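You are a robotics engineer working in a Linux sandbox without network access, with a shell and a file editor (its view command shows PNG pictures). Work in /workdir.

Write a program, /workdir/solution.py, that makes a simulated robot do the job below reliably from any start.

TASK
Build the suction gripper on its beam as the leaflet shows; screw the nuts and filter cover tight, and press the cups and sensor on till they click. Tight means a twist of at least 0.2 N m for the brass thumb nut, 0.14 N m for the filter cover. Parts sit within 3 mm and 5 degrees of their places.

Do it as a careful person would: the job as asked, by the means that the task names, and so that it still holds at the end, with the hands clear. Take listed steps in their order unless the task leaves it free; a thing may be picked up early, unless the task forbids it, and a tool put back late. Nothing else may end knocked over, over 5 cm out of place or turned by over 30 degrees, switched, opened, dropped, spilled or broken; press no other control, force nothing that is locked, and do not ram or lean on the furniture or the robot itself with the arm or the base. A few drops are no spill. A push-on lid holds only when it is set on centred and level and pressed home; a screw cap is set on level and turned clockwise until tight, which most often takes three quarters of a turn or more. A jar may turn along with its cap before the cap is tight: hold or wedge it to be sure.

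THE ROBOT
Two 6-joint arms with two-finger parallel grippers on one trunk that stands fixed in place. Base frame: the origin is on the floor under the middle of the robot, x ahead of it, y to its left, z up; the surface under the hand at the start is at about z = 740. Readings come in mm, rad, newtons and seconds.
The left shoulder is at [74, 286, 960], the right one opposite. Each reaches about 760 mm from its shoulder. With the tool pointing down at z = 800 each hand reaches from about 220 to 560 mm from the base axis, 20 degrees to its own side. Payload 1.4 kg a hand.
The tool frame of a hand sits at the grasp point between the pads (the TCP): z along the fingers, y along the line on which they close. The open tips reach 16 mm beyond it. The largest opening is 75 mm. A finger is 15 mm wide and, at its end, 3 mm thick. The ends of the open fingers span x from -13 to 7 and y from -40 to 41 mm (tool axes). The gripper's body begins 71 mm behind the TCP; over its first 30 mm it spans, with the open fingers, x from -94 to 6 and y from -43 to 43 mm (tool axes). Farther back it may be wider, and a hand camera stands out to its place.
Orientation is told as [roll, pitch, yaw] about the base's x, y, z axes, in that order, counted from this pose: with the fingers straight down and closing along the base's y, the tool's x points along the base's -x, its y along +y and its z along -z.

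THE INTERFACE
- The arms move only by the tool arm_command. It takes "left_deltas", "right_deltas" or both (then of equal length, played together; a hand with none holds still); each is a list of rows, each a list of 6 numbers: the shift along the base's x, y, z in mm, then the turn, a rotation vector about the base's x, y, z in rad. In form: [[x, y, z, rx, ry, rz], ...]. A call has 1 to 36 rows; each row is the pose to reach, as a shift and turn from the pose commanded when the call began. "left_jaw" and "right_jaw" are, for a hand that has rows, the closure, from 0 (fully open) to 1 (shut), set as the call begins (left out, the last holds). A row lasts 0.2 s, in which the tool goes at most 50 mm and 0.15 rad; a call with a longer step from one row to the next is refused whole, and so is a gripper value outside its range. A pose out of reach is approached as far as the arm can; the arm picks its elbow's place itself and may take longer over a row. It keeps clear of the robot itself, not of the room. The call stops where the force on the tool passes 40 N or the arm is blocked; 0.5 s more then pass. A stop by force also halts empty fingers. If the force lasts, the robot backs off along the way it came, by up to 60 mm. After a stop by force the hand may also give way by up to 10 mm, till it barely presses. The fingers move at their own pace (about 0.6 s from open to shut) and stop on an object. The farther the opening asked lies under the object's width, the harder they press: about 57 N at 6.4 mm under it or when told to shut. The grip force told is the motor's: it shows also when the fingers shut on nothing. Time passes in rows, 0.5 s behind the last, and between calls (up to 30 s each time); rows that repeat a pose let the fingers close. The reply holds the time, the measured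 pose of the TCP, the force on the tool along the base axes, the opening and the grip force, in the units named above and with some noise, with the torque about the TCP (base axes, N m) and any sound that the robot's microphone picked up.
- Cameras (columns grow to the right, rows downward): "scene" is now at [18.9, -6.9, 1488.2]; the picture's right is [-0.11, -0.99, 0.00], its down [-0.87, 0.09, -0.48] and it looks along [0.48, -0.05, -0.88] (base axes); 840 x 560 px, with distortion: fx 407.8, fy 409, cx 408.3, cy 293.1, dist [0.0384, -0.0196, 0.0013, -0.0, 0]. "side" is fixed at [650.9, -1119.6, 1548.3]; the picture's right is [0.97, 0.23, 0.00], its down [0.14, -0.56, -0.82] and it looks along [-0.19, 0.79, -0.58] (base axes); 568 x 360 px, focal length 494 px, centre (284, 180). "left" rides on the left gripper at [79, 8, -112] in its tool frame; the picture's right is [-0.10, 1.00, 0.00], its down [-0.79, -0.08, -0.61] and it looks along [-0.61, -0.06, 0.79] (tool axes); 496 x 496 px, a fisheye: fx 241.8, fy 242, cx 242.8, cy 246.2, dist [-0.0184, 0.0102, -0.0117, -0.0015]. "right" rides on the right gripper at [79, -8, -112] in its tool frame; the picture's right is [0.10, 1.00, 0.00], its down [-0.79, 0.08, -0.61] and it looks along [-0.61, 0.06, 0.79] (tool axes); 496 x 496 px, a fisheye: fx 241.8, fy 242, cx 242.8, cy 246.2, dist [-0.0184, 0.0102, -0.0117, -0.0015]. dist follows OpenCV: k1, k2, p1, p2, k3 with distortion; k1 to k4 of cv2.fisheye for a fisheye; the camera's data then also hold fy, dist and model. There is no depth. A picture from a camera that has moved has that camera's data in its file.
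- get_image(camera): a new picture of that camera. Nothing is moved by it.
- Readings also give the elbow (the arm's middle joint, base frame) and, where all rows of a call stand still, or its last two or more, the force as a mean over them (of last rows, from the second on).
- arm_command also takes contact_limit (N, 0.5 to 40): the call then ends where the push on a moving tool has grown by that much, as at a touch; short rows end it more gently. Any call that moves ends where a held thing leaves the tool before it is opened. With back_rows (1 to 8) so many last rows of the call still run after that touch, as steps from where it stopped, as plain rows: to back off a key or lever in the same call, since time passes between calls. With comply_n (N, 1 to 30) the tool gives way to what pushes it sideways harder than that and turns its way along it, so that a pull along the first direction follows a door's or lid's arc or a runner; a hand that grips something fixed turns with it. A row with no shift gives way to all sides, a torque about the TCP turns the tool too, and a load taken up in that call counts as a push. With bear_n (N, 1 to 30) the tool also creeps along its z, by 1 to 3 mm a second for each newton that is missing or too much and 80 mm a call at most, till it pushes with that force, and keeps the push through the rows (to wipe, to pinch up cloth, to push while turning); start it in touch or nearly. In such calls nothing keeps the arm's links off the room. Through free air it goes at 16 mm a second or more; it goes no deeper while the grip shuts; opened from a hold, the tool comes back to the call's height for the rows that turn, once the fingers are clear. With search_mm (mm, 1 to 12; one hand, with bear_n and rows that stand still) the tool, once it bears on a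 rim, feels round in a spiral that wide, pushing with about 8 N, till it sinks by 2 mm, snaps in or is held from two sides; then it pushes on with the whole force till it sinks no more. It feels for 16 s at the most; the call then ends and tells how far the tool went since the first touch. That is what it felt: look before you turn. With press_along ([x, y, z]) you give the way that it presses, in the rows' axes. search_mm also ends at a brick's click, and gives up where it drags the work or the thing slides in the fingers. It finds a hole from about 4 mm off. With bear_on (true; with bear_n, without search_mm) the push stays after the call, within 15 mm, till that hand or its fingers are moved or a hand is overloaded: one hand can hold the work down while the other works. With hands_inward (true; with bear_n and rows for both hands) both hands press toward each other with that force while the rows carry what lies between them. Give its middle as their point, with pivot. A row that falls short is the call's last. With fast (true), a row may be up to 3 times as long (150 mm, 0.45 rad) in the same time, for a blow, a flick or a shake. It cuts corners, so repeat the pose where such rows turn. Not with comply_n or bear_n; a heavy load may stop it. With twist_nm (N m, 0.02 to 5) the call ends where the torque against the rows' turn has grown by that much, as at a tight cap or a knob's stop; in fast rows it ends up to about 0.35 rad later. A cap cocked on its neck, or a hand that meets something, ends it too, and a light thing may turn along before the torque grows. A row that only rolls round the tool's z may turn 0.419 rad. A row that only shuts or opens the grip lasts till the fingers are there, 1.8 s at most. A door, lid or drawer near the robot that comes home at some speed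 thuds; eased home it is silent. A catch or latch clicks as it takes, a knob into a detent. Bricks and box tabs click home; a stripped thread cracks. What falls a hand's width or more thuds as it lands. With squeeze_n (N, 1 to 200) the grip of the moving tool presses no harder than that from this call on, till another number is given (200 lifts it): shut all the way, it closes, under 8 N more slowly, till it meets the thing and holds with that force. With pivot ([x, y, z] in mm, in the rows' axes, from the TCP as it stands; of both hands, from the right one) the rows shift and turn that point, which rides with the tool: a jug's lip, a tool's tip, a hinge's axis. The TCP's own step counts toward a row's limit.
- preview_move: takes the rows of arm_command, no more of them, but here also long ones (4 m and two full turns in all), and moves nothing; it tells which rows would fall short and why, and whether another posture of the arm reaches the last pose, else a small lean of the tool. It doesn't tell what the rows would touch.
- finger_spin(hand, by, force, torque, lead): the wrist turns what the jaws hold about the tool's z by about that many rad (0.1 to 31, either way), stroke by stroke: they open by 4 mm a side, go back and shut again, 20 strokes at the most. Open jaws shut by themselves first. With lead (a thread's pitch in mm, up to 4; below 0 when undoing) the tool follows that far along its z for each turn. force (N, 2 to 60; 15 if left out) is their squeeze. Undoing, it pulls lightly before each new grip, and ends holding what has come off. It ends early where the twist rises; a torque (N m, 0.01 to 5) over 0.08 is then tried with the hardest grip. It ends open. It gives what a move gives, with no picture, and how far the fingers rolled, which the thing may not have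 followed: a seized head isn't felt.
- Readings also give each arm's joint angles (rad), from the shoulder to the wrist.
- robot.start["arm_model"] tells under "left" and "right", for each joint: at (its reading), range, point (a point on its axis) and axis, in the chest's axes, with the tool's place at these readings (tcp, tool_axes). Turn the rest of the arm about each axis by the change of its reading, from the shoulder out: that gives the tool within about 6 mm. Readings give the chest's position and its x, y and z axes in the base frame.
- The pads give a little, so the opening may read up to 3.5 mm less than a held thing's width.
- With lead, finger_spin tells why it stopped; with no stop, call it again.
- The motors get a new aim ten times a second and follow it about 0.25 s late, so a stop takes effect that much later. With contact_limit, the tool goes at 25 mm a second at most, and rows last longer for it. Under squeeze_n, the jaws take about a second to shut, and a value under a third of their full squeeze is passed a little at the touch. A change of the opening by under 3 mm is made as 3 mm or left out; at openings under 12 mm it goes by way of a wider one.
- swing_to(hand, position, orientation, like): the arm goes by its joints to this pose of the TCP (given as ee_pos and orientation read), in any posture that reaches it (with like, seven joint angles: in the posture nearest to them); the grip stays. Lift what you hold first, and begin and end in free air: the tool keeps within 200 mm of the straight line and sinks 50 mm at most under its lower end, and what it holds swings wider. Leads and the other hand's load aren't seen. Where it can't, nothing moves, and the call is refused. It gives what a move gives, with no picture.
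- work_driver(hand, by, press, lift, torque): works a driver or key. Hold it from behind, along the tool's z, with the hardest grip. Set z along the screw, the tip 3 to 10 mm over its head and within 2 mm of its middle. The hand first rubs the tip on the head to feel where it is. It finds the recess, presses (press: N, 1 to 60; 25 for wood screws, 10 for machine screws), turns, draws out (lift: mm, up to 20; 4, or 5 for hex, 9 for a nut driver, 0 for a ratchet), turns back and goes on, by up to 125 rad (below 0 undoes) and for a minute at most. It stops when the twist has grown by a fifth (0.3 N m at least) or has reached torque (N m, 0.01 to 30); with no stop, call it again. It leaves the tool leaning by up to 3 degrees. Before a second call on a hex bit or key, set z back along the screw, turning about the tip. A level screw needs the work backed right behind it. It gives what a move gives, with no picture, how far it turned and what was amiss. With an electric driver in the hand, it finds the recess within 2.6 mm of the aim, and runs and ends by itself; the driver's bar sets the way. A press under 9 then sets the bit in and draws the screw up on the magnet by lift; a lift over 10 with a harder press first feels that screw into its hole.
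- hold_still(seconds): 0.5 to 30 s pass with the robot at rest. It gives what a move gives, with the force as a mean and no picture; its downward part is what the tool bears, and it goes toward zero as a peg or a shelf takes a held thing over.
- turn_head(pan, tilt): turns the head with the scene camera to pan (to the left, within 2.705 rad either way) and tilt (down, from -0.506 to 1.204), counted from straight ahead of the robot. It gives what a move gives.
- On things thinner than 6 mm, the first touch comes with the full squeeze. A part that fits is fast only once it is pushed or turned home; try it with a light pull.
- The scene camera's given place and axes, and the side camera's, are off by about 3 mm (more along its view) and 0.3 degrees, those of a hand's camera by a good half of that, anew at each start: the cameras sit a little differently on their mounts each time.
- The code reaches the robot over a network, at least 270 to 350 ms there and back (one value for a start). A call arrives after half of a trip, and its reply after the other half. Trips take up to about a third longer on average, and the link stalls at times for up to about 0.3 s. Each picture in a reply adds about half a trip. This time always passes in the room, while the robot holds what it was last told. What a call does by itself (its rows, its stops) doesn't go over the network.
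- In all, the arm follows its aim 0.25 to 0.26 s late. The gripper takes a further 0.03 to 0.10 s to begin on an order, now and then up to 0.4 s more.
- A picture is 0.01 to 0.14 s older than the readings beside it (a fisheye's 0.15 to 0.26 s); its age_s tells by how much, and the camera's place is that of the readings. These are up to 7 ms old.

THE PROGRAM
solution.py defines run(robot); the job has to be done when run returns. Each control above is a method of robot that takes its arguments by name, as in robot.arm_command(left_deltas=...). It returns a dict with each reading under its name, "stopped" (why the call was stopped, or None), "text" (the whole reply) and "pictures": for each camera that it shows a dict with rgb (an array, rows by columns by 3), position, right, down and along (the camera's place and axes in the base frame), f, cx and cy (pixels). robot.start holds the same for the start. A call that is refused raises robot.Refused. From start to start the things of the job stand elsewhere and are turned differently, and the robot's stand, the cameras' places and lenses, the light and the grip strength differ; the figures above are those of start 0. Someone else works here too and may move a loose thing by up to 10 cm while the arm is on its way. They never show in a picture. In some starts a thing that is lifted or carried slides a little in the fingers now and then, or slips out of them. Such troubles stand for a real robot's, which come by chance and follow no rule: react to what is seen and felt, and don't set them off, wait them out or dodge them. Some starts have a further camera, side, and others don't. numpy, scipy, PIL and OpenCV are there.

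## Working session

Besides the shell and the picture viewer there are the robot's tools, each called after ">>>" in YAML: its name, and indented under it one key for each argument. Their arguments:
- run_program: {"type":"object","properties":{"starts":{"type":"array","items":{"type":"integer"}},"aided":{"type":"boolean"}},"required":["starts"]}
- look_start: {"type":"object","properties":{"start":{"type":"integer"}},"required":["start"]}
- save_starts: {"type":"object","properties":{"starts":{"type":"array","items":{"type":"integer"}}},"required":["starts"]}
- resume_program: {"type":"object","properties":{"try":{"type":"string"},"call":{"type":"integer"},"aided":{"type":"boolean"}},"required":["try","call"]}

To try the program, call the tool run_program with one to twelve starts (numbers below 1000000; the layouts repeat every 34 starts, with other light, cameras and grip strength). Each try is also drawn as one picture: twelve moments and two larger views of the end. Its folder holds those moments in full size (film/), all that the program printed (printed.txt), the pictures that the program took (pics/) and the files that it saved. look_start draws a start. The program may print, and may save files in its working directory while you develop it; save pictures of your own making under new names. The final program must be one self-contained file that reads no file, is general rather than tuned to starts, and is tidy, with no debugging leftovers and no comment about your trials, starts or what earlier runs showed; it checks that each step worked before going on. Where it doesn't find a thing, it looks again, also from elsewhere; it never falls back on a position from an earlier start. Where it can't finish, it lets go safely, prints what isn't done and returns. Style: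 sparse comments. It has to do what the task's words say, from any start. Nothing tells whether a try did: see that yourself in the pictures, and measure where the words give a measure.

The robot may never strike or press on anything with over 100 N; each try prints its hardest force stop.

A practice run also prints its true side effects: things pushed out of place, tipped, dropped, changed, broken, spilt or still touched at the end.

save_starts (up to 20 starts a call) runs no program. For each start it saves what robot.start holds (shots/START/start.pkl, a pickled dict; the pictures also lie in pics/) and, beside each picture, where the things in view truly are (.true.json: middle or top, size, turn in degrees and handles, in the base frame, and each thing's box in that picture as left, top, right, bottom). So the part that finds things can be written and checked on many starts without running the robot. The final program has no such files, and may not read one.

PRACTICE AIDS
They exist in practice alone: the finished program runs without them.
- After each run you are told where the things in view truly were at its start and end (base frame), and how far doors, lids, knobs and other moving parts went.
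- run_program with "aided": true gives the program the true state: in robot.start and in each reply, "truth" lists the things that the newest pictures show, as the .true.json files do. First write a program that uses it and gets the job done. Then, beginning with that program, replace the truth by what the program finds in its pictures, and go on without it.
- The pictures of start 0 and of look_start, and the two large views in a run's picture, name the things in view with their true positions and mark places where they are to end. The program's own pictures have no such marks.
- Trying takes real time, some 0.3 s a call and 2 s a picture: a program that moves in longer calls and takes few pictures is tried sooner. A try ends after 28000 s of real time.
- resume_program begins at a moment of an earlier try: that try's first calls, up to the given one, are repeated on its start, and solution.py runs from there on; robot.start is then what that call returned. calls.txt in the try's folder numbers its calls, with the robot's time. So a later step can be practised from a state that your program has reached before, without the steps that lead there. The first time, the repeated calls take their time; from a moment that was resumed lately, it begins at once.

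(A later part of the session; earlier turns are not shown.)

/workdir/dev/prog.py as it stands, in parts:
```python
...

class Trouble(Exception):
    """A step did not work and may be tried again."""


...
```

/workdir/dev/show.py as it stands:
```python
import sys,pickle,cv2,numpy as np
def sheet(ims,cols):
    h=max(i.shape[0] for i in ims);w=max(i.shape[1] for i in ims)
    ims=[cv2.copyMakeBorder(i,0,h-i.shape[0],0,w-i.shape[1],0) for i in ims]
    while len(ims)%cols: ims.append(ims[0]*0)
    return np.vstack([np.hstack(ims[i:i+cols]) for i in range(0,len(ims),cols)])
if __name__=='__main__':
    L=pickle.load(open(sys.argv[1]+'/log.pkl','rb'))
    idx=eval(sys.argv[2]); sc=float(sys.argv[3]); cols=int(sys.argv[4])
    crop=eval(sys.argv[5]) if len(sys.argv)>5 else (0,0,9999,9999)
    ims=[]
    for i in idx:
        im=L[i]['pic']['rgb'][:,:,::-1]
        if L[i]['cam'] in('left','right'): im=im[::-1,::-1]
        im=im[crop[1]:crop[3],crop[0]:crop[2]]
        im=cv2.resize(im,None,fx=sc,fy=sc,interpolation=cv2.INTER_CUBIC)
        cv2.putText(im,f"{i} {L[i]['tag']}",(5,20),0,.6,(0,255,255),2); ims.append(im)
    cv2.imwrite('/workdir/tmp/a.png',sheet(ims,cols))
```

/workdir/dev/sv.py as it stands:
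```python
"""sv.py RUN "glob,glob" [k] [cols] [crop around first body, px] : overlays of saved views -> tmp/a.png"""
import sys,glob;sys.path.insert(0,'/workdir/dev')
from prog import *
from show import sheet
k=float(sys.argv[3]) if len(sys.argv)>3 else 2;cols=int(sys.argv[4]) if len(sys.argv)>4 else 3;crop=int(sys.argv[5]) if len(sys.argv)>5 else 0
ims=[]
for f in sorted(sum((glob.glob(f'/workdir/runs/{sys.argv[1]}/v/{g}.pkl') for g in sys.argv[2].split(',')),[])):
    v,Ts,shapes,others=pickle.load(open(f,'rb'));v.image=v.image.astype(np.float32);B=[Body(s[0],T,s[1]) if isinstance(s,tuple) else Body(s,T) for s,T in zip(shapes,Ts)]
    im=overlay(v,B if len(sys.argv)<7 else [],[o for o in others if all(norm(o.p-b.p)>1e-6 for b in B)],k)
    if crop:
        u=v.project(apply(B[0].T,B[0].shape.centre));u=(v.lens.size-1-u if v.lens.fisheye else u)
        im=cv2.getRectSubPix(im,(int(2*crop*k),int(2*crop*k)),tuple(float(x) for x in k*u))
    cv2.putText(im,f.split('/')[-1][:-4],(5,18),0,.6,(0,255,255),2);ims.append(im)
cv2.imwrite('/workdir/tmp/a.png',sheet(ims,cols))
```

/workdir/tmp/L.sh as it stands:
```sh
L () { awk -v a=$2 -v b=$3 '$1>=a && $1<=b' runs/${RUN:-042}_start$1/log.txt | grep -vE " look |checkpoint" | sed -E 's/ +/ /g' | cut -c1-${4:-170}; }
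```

```bash
cd /workdir; for s in 2 36 23 57 16 50 18; do echo "## $s"; grep -h "=====\|TROUBLE\| rake\|!" runs/047_start$s/log.txt | sed 's/ \+/ /g; s/Trouble(//; s/, 0, 0)//' | cut -c1-175 | head -32; done
```

```text
## 2
 42 106.9 ===== 13.0 cup at [658. -39.] tilt 0 right h((0, 0, 13), None, 6.5) PINCH 30 o39 pick(38,45) -> [ 415. -298.] (0,40)
 58 143.8 TROUBLE Moved('the cup is not in the fingers')
 95 226.2 ===== 13.3 cup at [658. -36.] tilt 0 right h((0, 0, 13), None, 6.5) PINCH 0 o39 pick(7,45) -> [ 502. -285.] (0,45)
 112 266.3 ===== RAKE nut [758. 214.] 4.7 cross arm at [444. 47.] tilt 0 left h((0, 56, 22) o38 pick(-87,45) -> [669. 225.] (-7,45)
 135 318.4 rake [1.66 1.03 3.51] [-3. 0.6 -0.5] [([758.0, 222.0, 747.0], 0, 9.0, [740.0, 754.0])]
 137 324.2 raked [-3. -0. -3.1] [664.84 229.76 745.88] []
 139 326.7 TROUBLE Moved('the nut is not where it was')
 142 331.1 ===== unload 5.8 cross arm at [659. 231.] tilt 0 left h((0, 56, 22) o36 pick(-7,45) -> [458. 135.] (-90,45)
 160 368.9 ===== RAKE nut [760. 218.] 5.3 cross arm at [393. 53.] tilt 0 left h((0, 56, 22) o38 pick(-82,45) -> [670. 228.] (-7,45)
 179 415.2 ! left hand out of reach, approached as far as the arm can=row 2 (row 2: the arm is stretched; short by 3.0 mm and 0.017 rad)
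 179 415.2 TROUBLE 'the left arm fell short')
 182 419.9 ===== unload 6.1 cross arm at [749. 218.] tilt 2 left h((0, 56, 22) o36 pick(-6,40) -> [395. 82.] (-90,40)
 196 450.7 TROUBLE Moved('the cross arm is not where it was')
 281 655.4 ===== 6.1 cup at [ 662. -113.] tilt 0 right h((0, 0, 13), None, 0) o39 pick(-7,40) -> [ 415. -298.] (0,40)
 294 685.4 ! stopped=stopped in row 3 (right hand): the held thing left the tool; the commanded pose is now the measured one stopped in row 3 (right hand)=the held thing left 
 308 711.5 ===== RAKE nut [757. 217.] 17.7 cross arm at [456. 79.] tilt 0 left h((0, 56, 22) o38 pick(-90,45) -> [667. 228.] (-7,45)
 311 723.0 TROUBLE Moved('the cross arm is not where it was')
 319 743.8 ===== 0.8 cross arm at [448. 55.] tilt 0 right h((0, 0, 22) o38 pick(40,25) -> SEAT [ 596. -167.] (-0,25)
 331 775.0 TROUBLE Moved('the cross arm has shifted in the fingers')
 334 779.8 ===== unload 3.7 cross arm at [ 586. -170.] tilt 3 right h((0, 0, 22) o36 pick(-0,25) -> [ 580. -412.] (0,25)
 344 798.3 ===== RAKE nut [757. 217.] 17.4 cross arm at [404. 3.] tilt 0 left h((0, 56, 22) o38 pick(-91,45) -> [667. 228.] (-7,45)
 348 812.0 TROUBLE Moved('the cross arm is not where it was')
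 391 910.0 ===== 3.4 cross arm at [ 579. -415.] tilt 0 right h((0, -28, 22) o38 pick(1,30) -> SEAT [ 596. -167.] (-0,30)
 425 976.5 TROUBLE Moved('the cross arm has shifted in the fingers')
 428 981.4 ===== unload 4.1 cross arm at [ 596. -168.] tilt 1 right h((0, -28, 22) o36 pick(-0,30) -> [418. 78.] (60,30)
## 36
 49 138.2 ===== 12.8 cup at [653. -35.] tilt 0 right h((0, 0, 13), None, 6.5) PINCH 30 o39 pick(38,45) -> [ 412. -295.] (0,40)
 63 169.5 TROUBLE Moved('the cup is not in the fingers')
 100 254.4 ===== 12.8 cup at [653. -35.] tilt 0 right h((0, 0, 13), None, 6.5) PINCH 30 o39 pick(38,45) -> [ 412. -295.] (0,40)
 113 284.0 ! stopped=stopped in row 4 (right hand): the held thing left the tool; the commanded pose is now the measured one stopped in row 4 (right hand)=the held thing left 
 123 303.8 ===== RAKE nut [752. 218.] 4.0 cross arm at [439. 48.] tilt 0 left h((0, 56, 22) o38 pick(-87,45) -> [663. 228.] (-7,45)
 137 339.4 TROUBLE Moved('the nut is not where it was')
 140 345.0 ===== unload 5.6 cross arm at [725. 219.] tilt 2 left h((0, 56, 22) o36 pick(-8,40) -> [445. 140.] (-90,40)
 156 379.7 ===== RAKE nut [759. 217.] 5.7 cross arm at [388. 55.] tilt 0 left h((0, 56, 22) o38 pick(-81,45) -> [670. 228.] (-7,45)
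 170 414.3 TROUBLE Moved('the nut is not where it was')
 173 420.2 ===== unload 5.7 cross arm at [761. 218.] tilt 1 left h((0, 56, 22) o36 pick(-6,45) -> [385. 88.] (-90,45)
 175 429.2 ! stopped=stopped in row 16 (left hand): the held thing left the tool; the commanded pose is now the measured one stopped in row 16 (left hand)=the held thing left 
 178 433.9 TROUBLE Moved('the cross arm is not in the fingers')
 264 655.9 ===== RAKE nut [769. 223.] 8.2 cross arm at [446. 84.] tilt 0 left h((0, 56, 22) o38 pick(-89,50) -> [685. 255.] (-21,50)
 266 666.4 TROUBLE Moved('a part nearby has been moved')
 268 671.1 ===== RAKE nut [769. 223.] 8.3 cross arm at [445. 84.] tilt 0 left h((0, 56, 22) o38 pick(-84,50) -> [685. 255.] (-21,50)
 272 678.0 TROUBLE Moved('a part nearby has been moved')
 280 698.4 ===== RAKE nut [769. 223.] 8.3 cross arm at [447. 84.] tilt 0 left h((0, 56, 22) o38 pick(-84,50) -> [685. 255.] (-21,50)
 299 750.5 rake [-1.67 1.01 0.81] [-0.3 -0.4 -1. ] []
 301 756.2 raked [-3. 0. -5.96] [688.23 252.11 747.74] []
 303 758.7 TROUBLE Moved('the nut is not where it was')
 306 763.5 ===== unload 5.2 cross arm at [684. 253.] tilt 7 left h((0, 56, 22) o36 pick(-21,45) -> [372. 100.] (-45,45)
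 317 784.5 ===== 2.4 cross arm at [409. 62.] tilt 0 right h((0, 0, 22) o38 pick(134,25) -> SEAT [ 592. -164.] (0,25)
 346 846.4 ===== 3.4 nut at [514. 102.] tilt 0 left h((0, 0, 13), None, 0) o42 pick(-22,20) -> [418. 78.] (-30,20)
 366 886.8 ===== 4.5 cross arm at [477. 335.] tilt 0 left h((0, 0, 22) o38 pick(108,30) -> SEAT [592. 113.] (0,30)
## 23
 37 96.0 ===== 11.9 cross arm at [545. 399.] tilt 0 left h((0, -56.15, 35), None, 0) o27 pick(7,20) -> [388. 90.] (-60,20)
 56 137.1 TROUBLE Moved('the cross arm is not where it was')
 64 158.3 ===== RAKE nut [782. 276.] 7.9 cross arm at [406. 324.] tilt 0 left h((0, 56, 22) o38 pick(41,50) -> [692. 279.] (-2,50)
 84 196.2 rake [1.67 1.87 3.07] [ 6.9 -0.8 -1.6] []
 86 201.8 raked [-3. 0. -5.12] [695.23 282.63 748.39] []
 88 204.2 TROUBLE Moved('the nut is not where it was')
 91 208.5 ===== unload 4.9 cross arm at [689. 282.] tilt 2 left h((0, 56, 22) o36 pick(-1,45) -> [428. 358.] (15,45)
 105 236.5 ===== 5.1 nut at [655. 127.] tilt 0 left h((0, 0, 13), None, 0) o42 pick(-15,35) -> [365. 32.] (-45,35)
 116 261.0 TROUBLE 'the hand does not get to the nut')
 118 265.5 ===== 9.1 nut at [656. 129.] tilt 0 left h((0, 0, 13), None, 0) o42 pick(-15,35) -> [365. 32.] (-45,35)
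 129 285.5 TROUBLE 'the hand does not get to the nut')
 131 290.1 ===== 11.0 nut at [656. 126.] tilt 0 left h((0, 0, 13), None, 0) o42 pick(15,40) -> [365. 32.] (-45,40)
 150 328.2 ===== RAKE nut [785. 279.] 8.0 cross arm at [479. 372.] tilt 0 left h((0, 56, 22) o38 pick(15,50) -> [695. 282.] (-2,50)
 169 364.5 rake [-1.11 0.05 -0.23] [ 0.5 -0.3 -1.6] [([792.0, 271.0, 747.0], 0, -177.0, [740.0, 754.0])]
 171 370.2 raked [-3. 0. -4.02] [696.05 278.82 747.47] [([701.0, 273.0, 747.0], 0, -170.0, [740.0, 754.0])]
 176 376.9 ===== unload 4.9 cross arm at [684. 280.] tilt 3 left h((0, 56, 22) o36 pick(-1,45) -> [428. 358.] (15,45)
 184 391.6 ===== 3.1 cross arm at [500. 20.] tilt 0 left h((0, 0, 22) o38 pick(-82,40) -> SEAT [588. 27.] (0,40)
 214 447.1 ===== 0.9 cross arm at [480. 372.] tilt 0 left h((0, 0, 22) o38 pick(15,30) -> SEAT [588. 120.] (0,30)
 246 502.3 ===== 4.4 cup at [ 675. -134.] tilt 0 right h((0, 0, 13), None, 0) o39 pick(15,40) -> [ 510. -432.] (-15,40)
 261 536.2 ! stopped=stopped in row 3 (right hand): the held thing left the tool; the commanded pose is now the measured one stopped in row 3 (right hand)=the held thing left 
 267 545.0 ===== 1.3 cross arm at [389. 144.] tilt 0 right h((0, 0, 22) o38 pick(89,25) -> SEAT [ 589. -158.] (0,25)
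 327 651.4 ===== 5.9 cup at [683. -42.] tilt 0 right h((0, 0, 13), None, 0) o39 pick(15,50) -> [ 445. -428.] (-15,50)
## 57
 37 96.0 ===== 12.3 cross arm at [555. 403.] tilt 0 left h((0, -56.15, 35), None, 0) o27 pick(7,20) -> [395. 92.] (-60,20)
 55 133.8 ===== RAKE nut [791. 277.] 9.3 cross arm at [415. 324.] tilt 0 left h((0, 56, 22) o38 pick(40,50) -> [701. 280.] (-2,50)
 74 172.2 rake [ 2.07 -0.69 2.87] [ 2.1 0.1 -0.6] [([796.0, 272.0, 749.0], 23, -177.0, [737.0, 761.0])]
 76 177.9 raked [-3. 0. -9.05] [699.06 282.5 748.14] []
 78 180.3 TROUBLE Moved('the nut is not where it was')
 81 184.5 ===== unload 4.9 cross arm at [682. 283.] tilt 5 left h((0, 56, 22) o36 pick(-1,45) -> [440. 368.] (15,45)
 95 211.5 ===== 5.6 nut at [664. 128.] tilt 0 left h((0, 0, 13), None, 0) o42 pick(-15,35) -> [380. 300.] (0,35)
 114 249.9 ===== RAKE nut [788. 281.] 8.3 cross arm at [489. 381.] tilt 0 left h((0, 56, 22) o38 pick(15,50) -> [698. 283.] (-1,50)
 132 282.3 rake [ 1.84 -1.25 3.84] [ 1.5 -1. -0.9] [([790.0, 272.0, 749.0], 22, -175.0, [737.0, 761.0])]
 134 288.0 raked [-3. 0. -8.89] [696.99 280.99 748.77] []
 136 290.4 TROUBLE Moved('the nut is not where it was')
 139 294.6 ===== unload 5.0 cross arm at [685. 279.] tilt 4 left h((0, 56, 22) o36 pick(-1,45) -> [518. 385.] (0,45)
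 153 320.9 ===== RAKE nut [780. 281.] 6.6 cross arm at [570. 383.] tilt 0 left h((0, 56, 22) o38 pick(-1,45) -> [690. 283.] (-2,45)
 176 362.7 rake [-0.51 0.14 -0.58] [-4.7 0.2 -0.9] [([778.0, 273.0, 747.0], 0, -172.0, [740.0, 754.0])]
 178 368.1 raked [-3. -0. -2.85] [692.92 284.68 747.24] [([690.0, 271.0, 747.0], 1, -168.0, [740.0, 754.0])]
 183 374.8 ===== unload 5.0 cross arm at [680. 283.] tilt 3 left h((0, 56, 22) o36 pick(-1,45) -> [518. 385.] (0,45)
 191 388.3 ===== 1.4 cross arm at [508. 22.] tilt 0 left h((0, 0, 22) o38 pick(-82,30) -> SEAT [596. 122.] (-0,30)
 195 397.2 TROUBLE Moved('a part nearby has been moved')
 204 422.8 ===== 3.4 cross arm at [505. 18.] tilt 0 left h((0, 0, 22) o38 pick(-83,40) -> SEAT [596. 29.] (-0,40)
 238 486.2 ===== 1.0 cross arm at [571. 383.] tilt 0 left h((0, 0, 22) o38 pick(-1,30) -> SEAT [596. 122.] (-0,30)
 268 537.1 ===== 4.7 cup at [ 681. -133.] tilt 0 right h((0, 0, 13), None, 0) o39 pick(15,40) -> [ 510. -432.] (-15,40)
 285 574.5 ===== 1.4 cross arm at [405. 149.] tilt 0 right h((0, 0, 22) o38 pick(77,25) -> SEAT [ 595. -156.] (-0,25)
 316 631.0 ===== 6.3 cup at [690. -41.] tilt 0 right h((0, 0, 13), None, 0) o39 pick(15,50) -> [395. 42.] (45,50)
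 324 646.0 ! stopped=stopped in row 4 (right hand): the held thing left the tool; the commanded pose is now the measured one stopped in row 4 (right hand)=the held thing left 
## 16
 44 117.3 ===== 18.7 cup at [ 779. -171.] tilt 0 right h((0, 0, 13), None, 6.5) PINCH -45 o39 pick(30,65) -> [ 462. -195.] (15,55)
 59 153.5 TROUBLE Moved('the cup is not in the fingers')
 67 175.8 ===== RAKE sensor [ 726. -353.] 2.3 cross arm at [449. 124.] tilt 0 right h((0, -56, 22) o38 pick(99,35) -> [ 636. -357.] (3,35)
 89 220.7 rake [ 4.65 -1.03 3.64] [ 4.2 -0.7 1.4] []
 91 226.5 raked [-3. 0. 5.86] [ 648.24 -356.62 748.88] []
 96 233.5 ===== unload 6.5 cross arm at [ 624. -351.] tilt 3 right h((0, -56, 22) o36 pick(4,30) -> [ 462. -195.] (0,30)
 114 268.5 ===== RAKE cup [ 783. -173.] 13.9 cross arm at [ 510. -195.] tilt 0 right h((0, -56, 22) o38 pick(-0,55) -> [ 707. -221.] (32,55)
 132 313.6 rake [0.19 0.43 0.18] [ 1.2 -0.1 1. ] [([781.0, -181.0, 751.0], 0, 158.0, [740.0, 763.0])]
 134 320.0 raked [-3. 0. -3.32] [ 706.45 -219.43 751.04] [([708.0, -221.0, 751.0], 0, 158.0, [740.0, 763.0])]
 139 326.9 ===== unload 7.9 cross arm at [ 686. -221.] tilt 5 right h((0, -56, 22) o36 pick(32,50) -> [ 462. -195.] (0,50)
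 149 345.4 ===== 2.9 cross arm at [ 517. -194.] tilt 0 right h((0, 0, 22) o38 pick(0,40) -> SEAT [ 641. -105.] (0,40)
 183 403.5 ===== 3.0 cross arm at [526. 330.] tilt 0 left h((0, 0, 22) o38 pick(87,35) -> SEAT [641. 173.] (0,35)
 214 464.8 ===== 5.6 cross arm at [448. 288.] tilt 0 left h((0, 0, 22) o38 pick(84,45) -> SEAT [641. 80.] (0,45)
 247 526.6 ===== 4.8 nut at [589. -34.] tilt 0 right h((0, 0, 13), None, 0) o42 pick(15,30) -> [425. 78.] (45,30)
 267 570.4 ===== 6.8 cross arm at [504. 129.] tilt 0 right h((0, -28, 22) o38 pick(89,45) -> SEAT [641. -12.] (0,45)
 295 623.8 ===== 1.4 nut at [578. 220.] tilt 0 left h((0, 0, 13), None, 0) o42 pick(-7,35) -> SEAT [641. 173.] (-15,35)
 410 962.4 ! stopped=stopped in row 16 (left hand): the torque grew by the amount asked; the commanded pose is now the measured one stopped in row 16 (left hand)=the torque gr
## 50
 43 112.1 ===== 18.3 cup at [ 777. -178.] tilt 0 right h((0, 0, 13), None, 6.5) PINCH -45 o39 pick(22,60) -> [ 462. -202.] (15,50)
 54 141.7 TROUBLE Moved('the cup is not in the fingers')
 62 163.0 ===== 19.2 cup at [ 781. -179.] tilt 0 right h((0, 0, 13), None, 6.5) PINCH -45 o39 pick(30,65) -> [ 462. -202.] (15,55)
 78 197.4 TROUBLE Moved('the cup is not in the fingers')
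 86 219.1 ===== RAKE cup [ 783. -180.] 15.8 cross arm at [504. 123.] tilt 0 right h((0, -56, 22) o38 pick(89,50) -> [ 711. -202.] (17,50)
 109 271.2 rake [-1.32 0.19 -0.12] [ 3.6 -0.1 -1.4] [([780.0, -182.0, 751.0], 0, 150.0, [740.0, 763.0])]
 111 276.2 raked [-3. 0. -4.3] [ 712.89 -200.18 751.18] [([719.0, -200.0, 751.0], 0, 144.0, [740.0, 763.0])]
 116 283.0 ===== unload 7.0 cross arm at [ 697. -202.] tilt 4 right h((0, -56, 22) o36 pick(18,45) -> [ 462. -202.] (0,45)
 126 301.5 ===== 3.2 cross arm at [449. 119.] tilt 0 right h((0, 0, 22) o38 pick(99,40) -> SEAT [ 640. -111.] (0,40)
 159 362.9 ===== 3.3 cross arm at [448. 283.] tilt 0 left h((0, 0, 22) o38 pick(84,35) -> SEAT [640. 167.] (0,35)
 187 418.5 ===== 5.0 cross arm at [526. 324.] tilt 0 left h((0, 0, 22) o38 pick(87,45) -> SEAT [640. 74.] (0,45)
 213 468.9 ===== 4.8 nut at [588. -40.] tilt 0 right h((0, 0, 13), None, 0) o42 pick(22,30) -> [422. 72.] (45,30)
 223 495.3 ! stopped=stopped in row 7 (right hand): the held thing left the tool; the commanded pose is now the measured one stopped in row 7 (right hand)=the held thing left 
 226 499.4 TROUBLE Moved('the nut is not in the fingers')
 234 517.1 ===== 20.9 nut at [567. 6.] tilt 180 left h((0, 0, 13), None, 0) o42 pick(22,40) -> [445. 120.] (60,-35)
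 253 570.8 ===== 5.9 cross arm at [ 513. -200.] tilt 0 right h((0, -28, 22) o38 pick(1,45) -> SEAT [640. -18.] (0,45)
 284 629.3 ===== 1.4 nut at [577. 215.] tilt 0 left h((0, 0, 13), None, 0) o42 pick(7,35) -> SEAT [640. 167.] (-15,35)
 411 988.0 ! stopped=stopped in row 8 (left hand): the torque grew by the amount asked; the commanded pose is now the measured one stopped in row 8 (left hand)=the torque grew
## 18
 37 98.2 ===== 12.9 cross arm at [680. 156.] tilt 0 left h((0, 56.15, 35), None, 0) o27 pick(-15,35) -> [515. 435.] (60,35)
 47 122.9 TROUBLE 'the fingers did not take the cross arm')
 49 126.7 ===== 15.3 cross arm at [680. 156.] tilt 0 left h((0, 56.15, 35), None, 0) o27 pick(30,40) -> [392. 422.] (15,40)
 66 161.5 ===== 18.7 cross arm at [789. 376.] tilt 0 left h((0, 56.15, 35), None, 0) o27 pick(15,60) -> [412. 45.] (15,60)
 70 172.8 TROUBLE Moved('no room for the fingers at the cross arm')
 72 177.3 ===== 17.4 cross arm at [787. 386.] tilt 0 left h((0, 56.15, 35), None, 0) o27 pick(0,60) -> [412. 45.] (0,60)
 74 180.9 TROUBLE Moved('no room for the fingers at the cross arm')
 76 185.3 ===== 1.8 cross arm at [397. 369.] tilt 0 left h((0, 0, 22) o38 pick(95,25) -> SEAT [597. 173.] (-0,25)
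 84 204.7 ! stopped=stopped in row 6 (left hand): the held thing left the tool; the commanded pose is now the measured one stopped in row 6 (left hand)=the held thing left the
 87 211.0 TROUBLE Moved('the cross arm is not in the fingers')
 95 232.5 ===== 1.7 cross arm at [456. 389.] tilt 0 left h((0, 0, 22) o38 pick(93,25) -> SEAT [597. 173.] (-0,25)
 137 306.9 ===== 3.8 cross arm at [488. 151.] tilt 0 right h((0, 0, 22) o38 pick(81,45) -> SEAT [597. -12.] (-0,45)
 169 370.4 ===== 17.3 cross arm at [395. 354.] tilt 88 left h((0, -56.15, 35), None, 0) o27 pick(-5,50) -> [385. 325.] (60,-25)
 186 410.4 ===== 1.9 cross arm at [440. 303.] tilt 0 left h((0, 0, 22) o38 pick(-31,35) -> SEAT [597. 81.] (-0,35)
 226 483.8 TROUBLE Moved('the cross arm is not where it was')
 270 581.2 ===== 17.4 cross arm at [790. 373.] tilt 0 left h((0, 56.15, 35), None, 0) o27 pick(-7,60) -> [412. 45.] (-30,60)
 283 606.9 TROUBLE 'the fingers did not take the cross arm')
 285 610.7 ===== 20.6 cross arm at [789. 373.] tilt 0 left h((0, 56.15, 35), None, 0) o27 pick(15,60) -> [382. 85.] (-15,60)
 299 638.2 TROUBLE 'the fingers did not take the cross arm')
 301 642.8 ===== 25.5 cross arm at [789. 374.] tilt 0 left h((0, 56.15, 35), None, 0) o27 pick(0,60) -> [412. 45.] (-30,60)
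 315 667.5 TROUBLE 'the fingers did not take the cross arm')
 317 671.3 ===== 29.0 cross arm at [789. 374.] tilt 0 left h((0, 56.15, 35), None, 0) o27 pick(-7,60) -> [412. 45.] (-45,60)
 328 690.7 TROUBLE 'the fingers did not take the cross arm')
 330 694.4 ===== 32.7 cross arm at [789. 374.] tilt 0 left h((0, 56.15, 35), None, 0) o27 pick(15,60) -> [382. 85.] (-15,60)
 341 716.4 TROUBLE 'the fingers did not take the cross arm')
 343 720.1 ===== 35.9 cross arm at [788. 396.] tilt 0 left h((0, 56.15, 35), None, 0) o27 pick(15,60) -> [382. 85.] (-15,60)
 348 730.6 TROUBLE Moved('no room for the fingers at the cross arm')
 350 736.0 TROUBLE Moved('the cross arm is not where it was')
 430 922.0 TROUBLE Moved('the cross arm is not where it was')
 474 1024.2 TROUBLE Moved('the cross arm is not where it was')
```

```bash
cd /workdir; export RUN=047; . tmp/L.sh; L 2 319 334 190; L 2 405 426 190 | grep -v " look"; python3 dev/sv.py 047_start2 "0331*held*,0425*held*,0135*rake*,0139*refit*" 2 2 200 >/dev/null
```

```text
 319 743.8 blob ['cross arm'] 0 [405. 5.] 0.85 0.34 ('cross arm', array([404. , 3.1, 763.3]), 0)
 319 743.8 ===== 0.8 cross arm at [448. 55.] tilt 0 right h((0, 0, 22), 0, 0) o38 pick(40,25) -> SEAT [ 596. -167.] (-0,25)
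 322 757.6 refit cross arm 0.27 158 [-0.2 1.43 0.09 -0. 0. 1.89] [447.52 54.78 763.35]
 322 757.6 absent? cross arm [447.52 54.78 763.35] 0.27 158.19 0.92
 322 757.6 absent? cross arm [404.02 3.14 763.35] 0.11 186.01 0.89
 324 760.6 refit cross arm 0.19 158 [ 0.15 -0.12 -0.01 -0. -0. -0.35] [447.33 56.21 763.44]
 324 760.6 absent? cross arm [447.33 56.21 763.44] 0.19 158.07 0.85
 324 760.6 absent? cross arm [404.02 3.14 763.35] 0.03 175.41 0.73
 326 765.0 at grasp [ 0.2 -0.36 -0.98 0.16 -0.12 0.19]
 327 767.0 closed 21.4 53.3 [([443.0, 59.0, 767.0], 10, 133.0, [731.0, 803.0])]
 331 775.0 held cross arm 0.07 144 [-0.05 0.19 -0.18 -0.14 -0.43 0.11] 21.4 range 0.0 -0.0
 331 775.0 slid? 0.39 133 [ -1.21 0.2 3.33 0.15 -10.06 -0.18]
 331 775.0 slid? 0.39 132 [ -1.17 0.21 3.3 0.14 -10.12 -0.2 ]
 331 775.0 TROUBLE Moved('the cross arm has shifted in the fingers')
 334 779.8 search 0.59 710 0.59 710 [0. 0. 0. 0. 0. 0.]
 334 779.8 held cross arm 0.15 140 [ 0.82 -0.05 1.8 0.12 -1.19 0.04] 21.4 range 0.0 -0.0
 334 779.8 slid? 0.4 134 [ -1.22 0.15 3.37 -0.05 -10.08 -0.11]
 334 779.8 slid? 0.41 132 [ -1.18 0.16 3.32 -0.05 -10.16 -0.12]
 334 779.8 ===== unload 3.7 cross arm at [ 586. -170.] tilt 3 right h((0, 0, 22), 0, 0) o36 pick(-0,25) -> [ 580. -412.] (0,25)
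 408 943.7 held cross arm 0.24 154 [ 0.08 0.41 1.32 0.14 -1.06 -0.33] 21.4 range 0.0 -0.0
 408 943.7 slid? 0.38 147 [-2.37 0.4 2.93 0.05 -8.04 -0.04]
 408 943.7 slid? 0.34 146 [ -0.04 0.39 1.56 -0.17 -10.69 -0.19]
 413 952.2 hover [0.2 0. ] [ 1.65 -0.05 24.95] [ 0.68 -0.23] [([592.0, -161.0, 827.0], 11, 90.0, [791.0, 863.0])]
 414 956.8 read [ 0.25 -0.1 14.19]
 415 956.8 held cross arm 0.24 153 [-0.76 0.44 1.48 0.02 -1.19 -0.19] 21.4 range 0.0 -0.0
 415 956.8 slid? 0.35 147 [-0.44 0.45 2.41 -0.22 -9.59 -0.26]
 415 956.8 slid? 0.32 145 [ -0.01 0.35 1.46 -0.17 -11.17 -0.08]
 415 956.8 twirl cross arm [ 0.02 -0.27 13.6 ] 0.19 [-3.2 -1.71 -0.9 ] 21.4 [([591.0, -162.0, 814.0], 10, 89.0, [779.0, 850.0])]
 417 961.6 push 0 [-0.63 -0.02 9.92] [-2.04 -0.69 8.89]
 418 963.6 push 0 [-0.53 -0.23 4.29] [-0.77 0.23 10.63]
 420 968.1 push 3 [0.6 0.07 5.21] [-1.49 -0.42 8.14]
 421 969.9 push 3 [-0.15 -0.13 3.38] [-0.03 0.06 11.42]
 423 974.8 push 5 [-0.33 -0.39 2.91] [3.95 1.31 8.9 ]
 424 976.5 push 5 [ -0.27 -0.46 -12.56] [-4.81 -1.4 12. ]
 425 976.5 search 0.46 695 0.46 695 [0. 0. 0. 0. 0. 0.]
 425 976.5 held cross arm 0.06 133 [ 0.25 -0.14 0.77 -0.01 -0.68 0.18] 21.4 range 0.0 -0.0
 425 976.5 slid? 0.16 124 [ 0.66 0.16 3.04 -0.27 -8.5 0.45]
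 425 976.5 slid? 0.12 87 [ 0.07 0.2 0.22 -0.17 -21.61 0.29]
 425 976.5 TROUBLE Moved('the cross arm has shifted in the fingers')
 425 976.5 END [array([756.57, 217.28, 745.28])]
```

View /workdir/tmp/a.png

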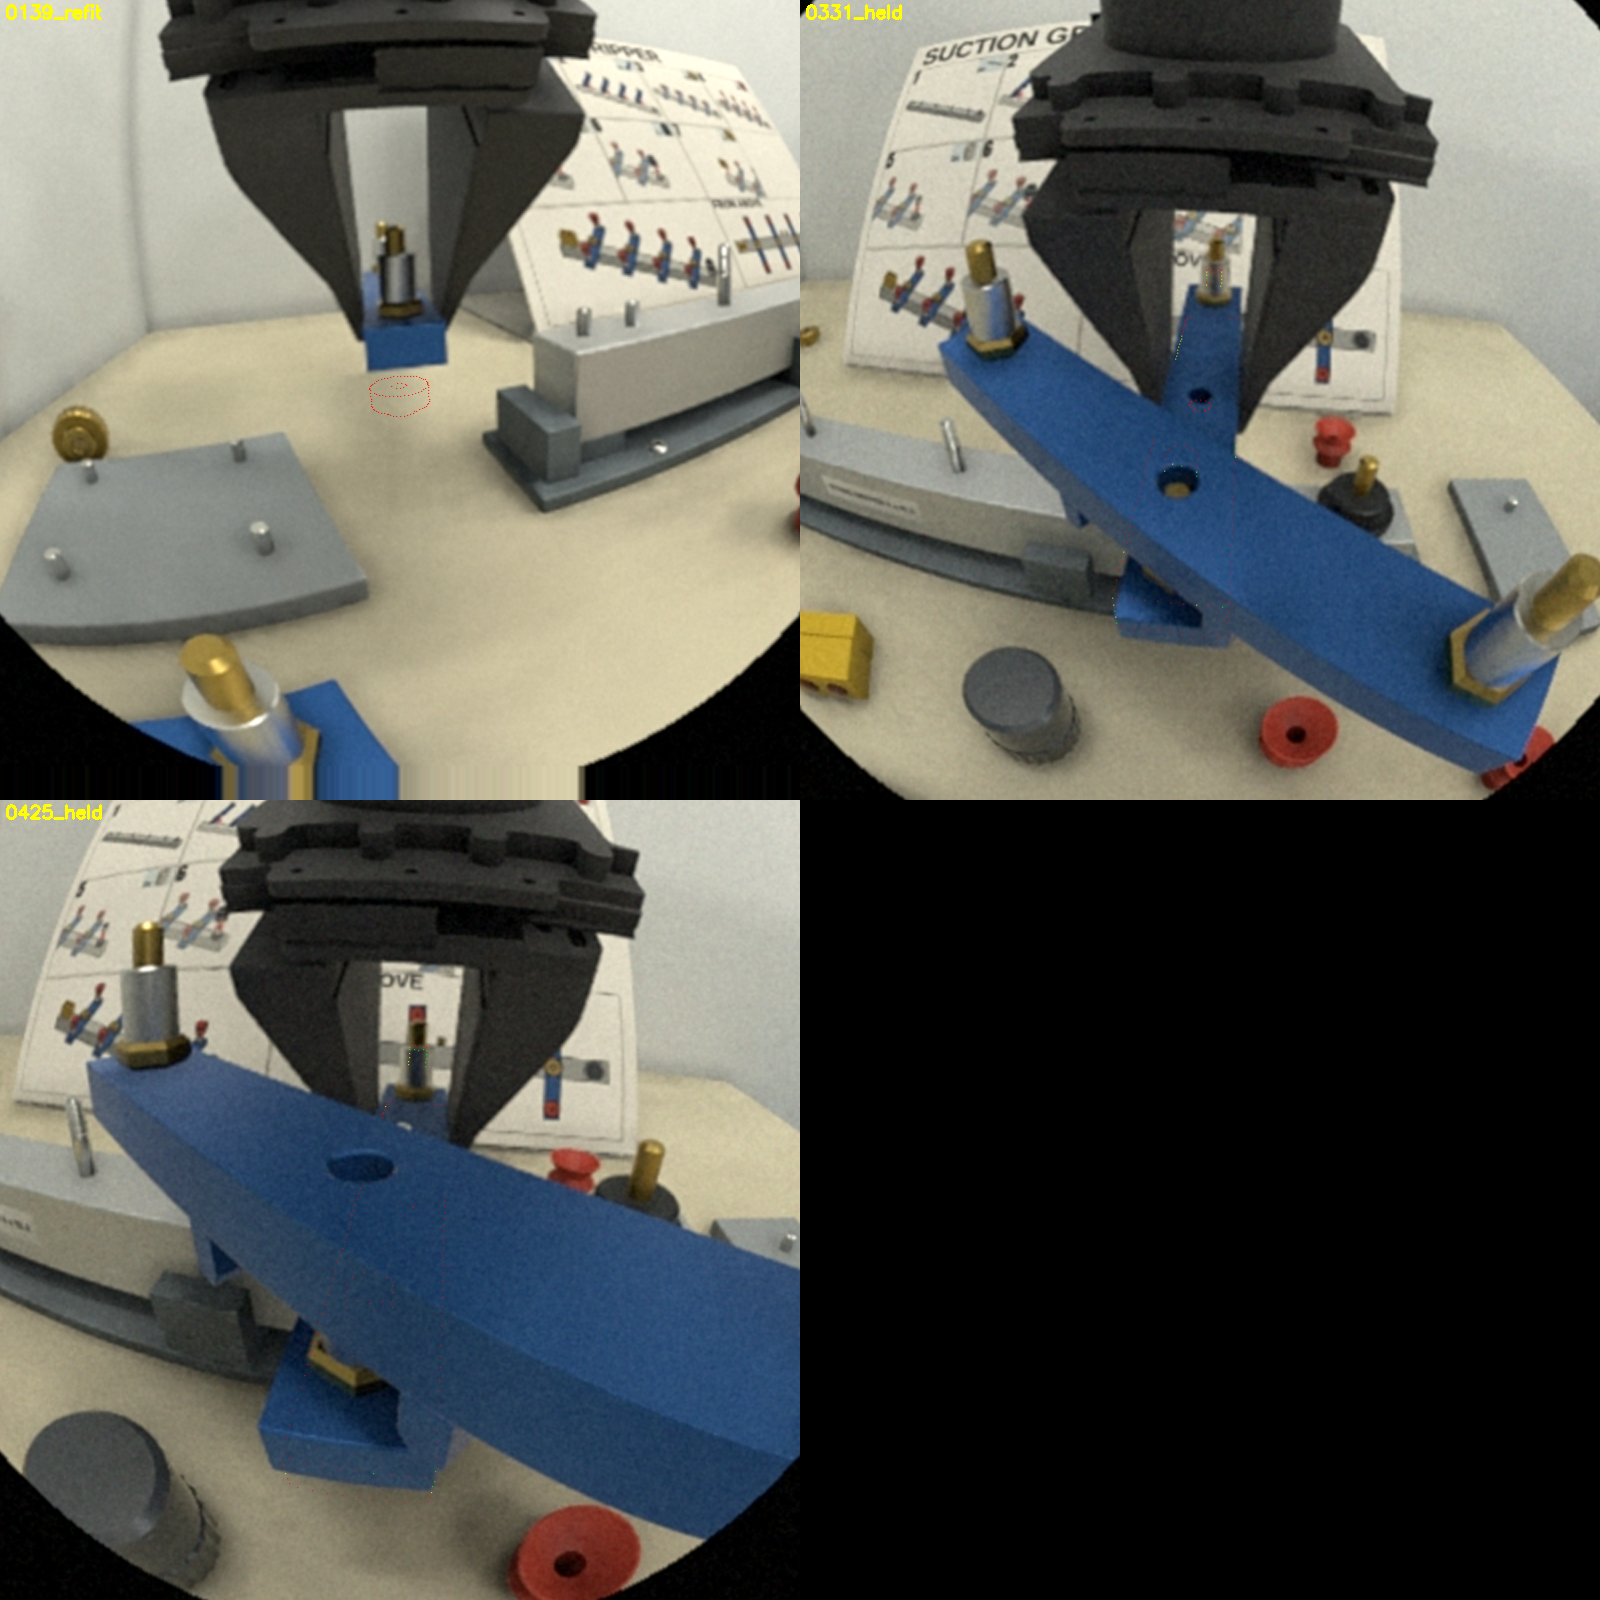

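```bash
cd /workdir; export RUN=047; . tmp/L.sh; L 2 124 198 200 | grep -v "absent\|blob"; python3 dev/sv.py 047_start2 "0127*refit*,0129*refit*,0135*rake*,0134*rake*,0190*,0192*,0196*,0185*" 2 3 200 >/dev/null
```

```text
 125 302.2 held cross arm 0.64 48 [-0.21 0.56 -1.04 -0.61 0.25 0.27] 20.9 range 0.0 -0.0
 125 302.2 refit nut 0.56 97 [-1.34 1.19 -0.94 -0. -0. -0. ] [758.14 214.48 747. ]
 127 305.0 held cross arm 0.61 48 [-0.05 0.09 -0.11 -0.11 0.05 0.07] 20.9 range 0.0 -0.0
 127 305.0 refit nut 0.5 74 [-3.13 2.2 -0.18 0. -0. -0. ] [756.8 215.66 746.06]
 135 318.4 rake [1.66 1.03 3.51] [-3. 0.6 -0.5] [([758.0, 222.0, 747.0], 0, 9.0, [740.0, 754.0])]
 137 324.2 raked [-3. -0. -3.1] [664.84 229.76 745.88] []
 139 326.7 search 0.61 489 0.61 489 [0. 0. 0. 0. 0. 0.]
 139 326.7 held cross arm 0.67 48 [-0.05 -0.03 -0.04 -0.01 0.1 -0.06] 20.9 range 0.0 -0.0
 139 326.7 refit nut 0.0 88 [0. 0. 0. 0. 0. 0.] [664.84 229.76 745.88]
 139 326.7 TROUBLE Moved('the nut is not where it was')
 142 331.1 held cross arm 0.67 48 [-0.02 -0.05 -0.05 -0.01 0.04 -0.06] 20.9 range 0.0 -0.0
 142 331.1 ===== unload 5.8 cross arm at [659. 231.] tilt 0 left h((0, 56, 22), 0, 0) o36 pick(-7,45) -> [458. 135.] (-90,45)
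 145 338.9 held cross arm 0.75 48 [-0.09 -0.03 -0.18 0.05 -0.03 -0.01] 20.9 range 0.0 -0.0
 149 346.2 put 740.21 [-1.6 0.1 0.8]
 153 351.9 refit cross arm 0.7 182 [ 0.31 -0.97 0.09 0. 0. -0.04] [456.17 79.5 763.35]
 156 361.4 aim lost [ 9.79 21.81 -73.59 24.19 26.3 -6.26] [ 1. 1. -1. 1. 1. 1.] [ 1.6 -0.7 0.5]
 160 368.9 ===== RAKE nut [760. 218.] 5.3 cross arm at [393. 53.] tilt 0 left h((0, 56, 22), 0, 0) o38 pick(-82,45) -> [670. 228.] (-7,45)
 162 376.3 refit cross arm 0.78 161 [-1.95 -1.61 0.74 0. 0. 0.41] [393.41 53.15 763.35]
 164 380.0 refit cross arm 0.59 71 [ 0.32 -0.14 0.5 0. 0. -0.04] [391.46 51.53 764.09]
 167 385.5 at grasp [-0.79 -0.61 -0.5 -0.69 -0.05 -0.1 ]
 168 387.5 closed 21.2 53.1 [([389.0, 58.0, 764.0], 0, 8.0, [740.0, 787.0])]
 172 398.1 held cross arm 0.42 46 [ 0.15 0.05 0.47 0.08 -0.43 -0.2 ] 20.9 range 0.0 -0.0
 172 398.1 slid? 0.45 47 [ 0.15 0.08 -0.16 -0.3 -1.13 -0.04]
 172 398.1 refit nut 0.69 39 [-3.68 3.5 -1.77 -0. -0. -0. ] [759.84 217.76 747. ]
 174 400.6 held cross arm 0.42 48 [ 0.08 -0.05 0.05 0.05 -0.03 0.01] 20.9 range 0.0 -0.0
 174 400.6 slid? 0.68 53 [ 0.15 -0.08 3.97 -0.57 -4.94 -0.02]
 174 400.6 refit nut 0.6 34 [ 0.41 -3.98 0.04 0. 0. 0. ] [756.16 221.26 745.23]
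 178 414.0 aim lost [ 3.38 -62.4 128.74 -83.47 3.68 2.88] [-0. -0. -1. -1. -0. -0.] [-3.5 0.5 -1.2]
 179 415.2 ! left hand out of reach, approached as far as the arm can=row 2 (row 2: the arm is stretched; short by 3.0 mm and 0.017 rad)
 179 415.2 TROUBLE Trouble('the left arm fell short')
 182 419.9 held cross arm 0.37 53 [ 0.12 -0.06 0.17 -0.02 0.15 0.01] 20.9 range 0.0 -0.0
 182 419.9 slid? 0.63 56 [ 0.55 -0.05 2.94 -0.39 -2.57 0.1 ]
 182 419.9 ===== unload 6.1 cross arm at [749. 218.] tilt 2 left h((0, 56, 22), 0, 0) o36 pick(-6,40) -> [395. 82.] (-90,40)
 186 431.5 held cross arm 0.25 57 [ 0.01 -0.13 -0.08 -0.09 -0.03 0. ] 20.9 range 0.0 -0.0
 186 431.5 slid? 0.35 34 [ 0.19 0.11 -1.98 7.88 -0. 0.52]
 186 431.5 slid? 0.25 56 [ 0.02 -0.2 -0.06 -0.18 -0.01 0. ]
 187 434.9 aim lost [ -2.54 -30.22 -4.39 -20.06 -52.54 -3.42] [ 0. 1. 0. -1. 1. -0.] [-2.9 2.3 6.6]
 192 445.1 put 746.8 [-3.2 0.5 8.9]
 196 450.7 refit cross arm 0.04 113 [-0.6 0.02 0.01 0. -0. -0.05] [403.07 12.98 763.35]
 196 450.7 TROUBLE Moved('the cross arm is not where it was')
```

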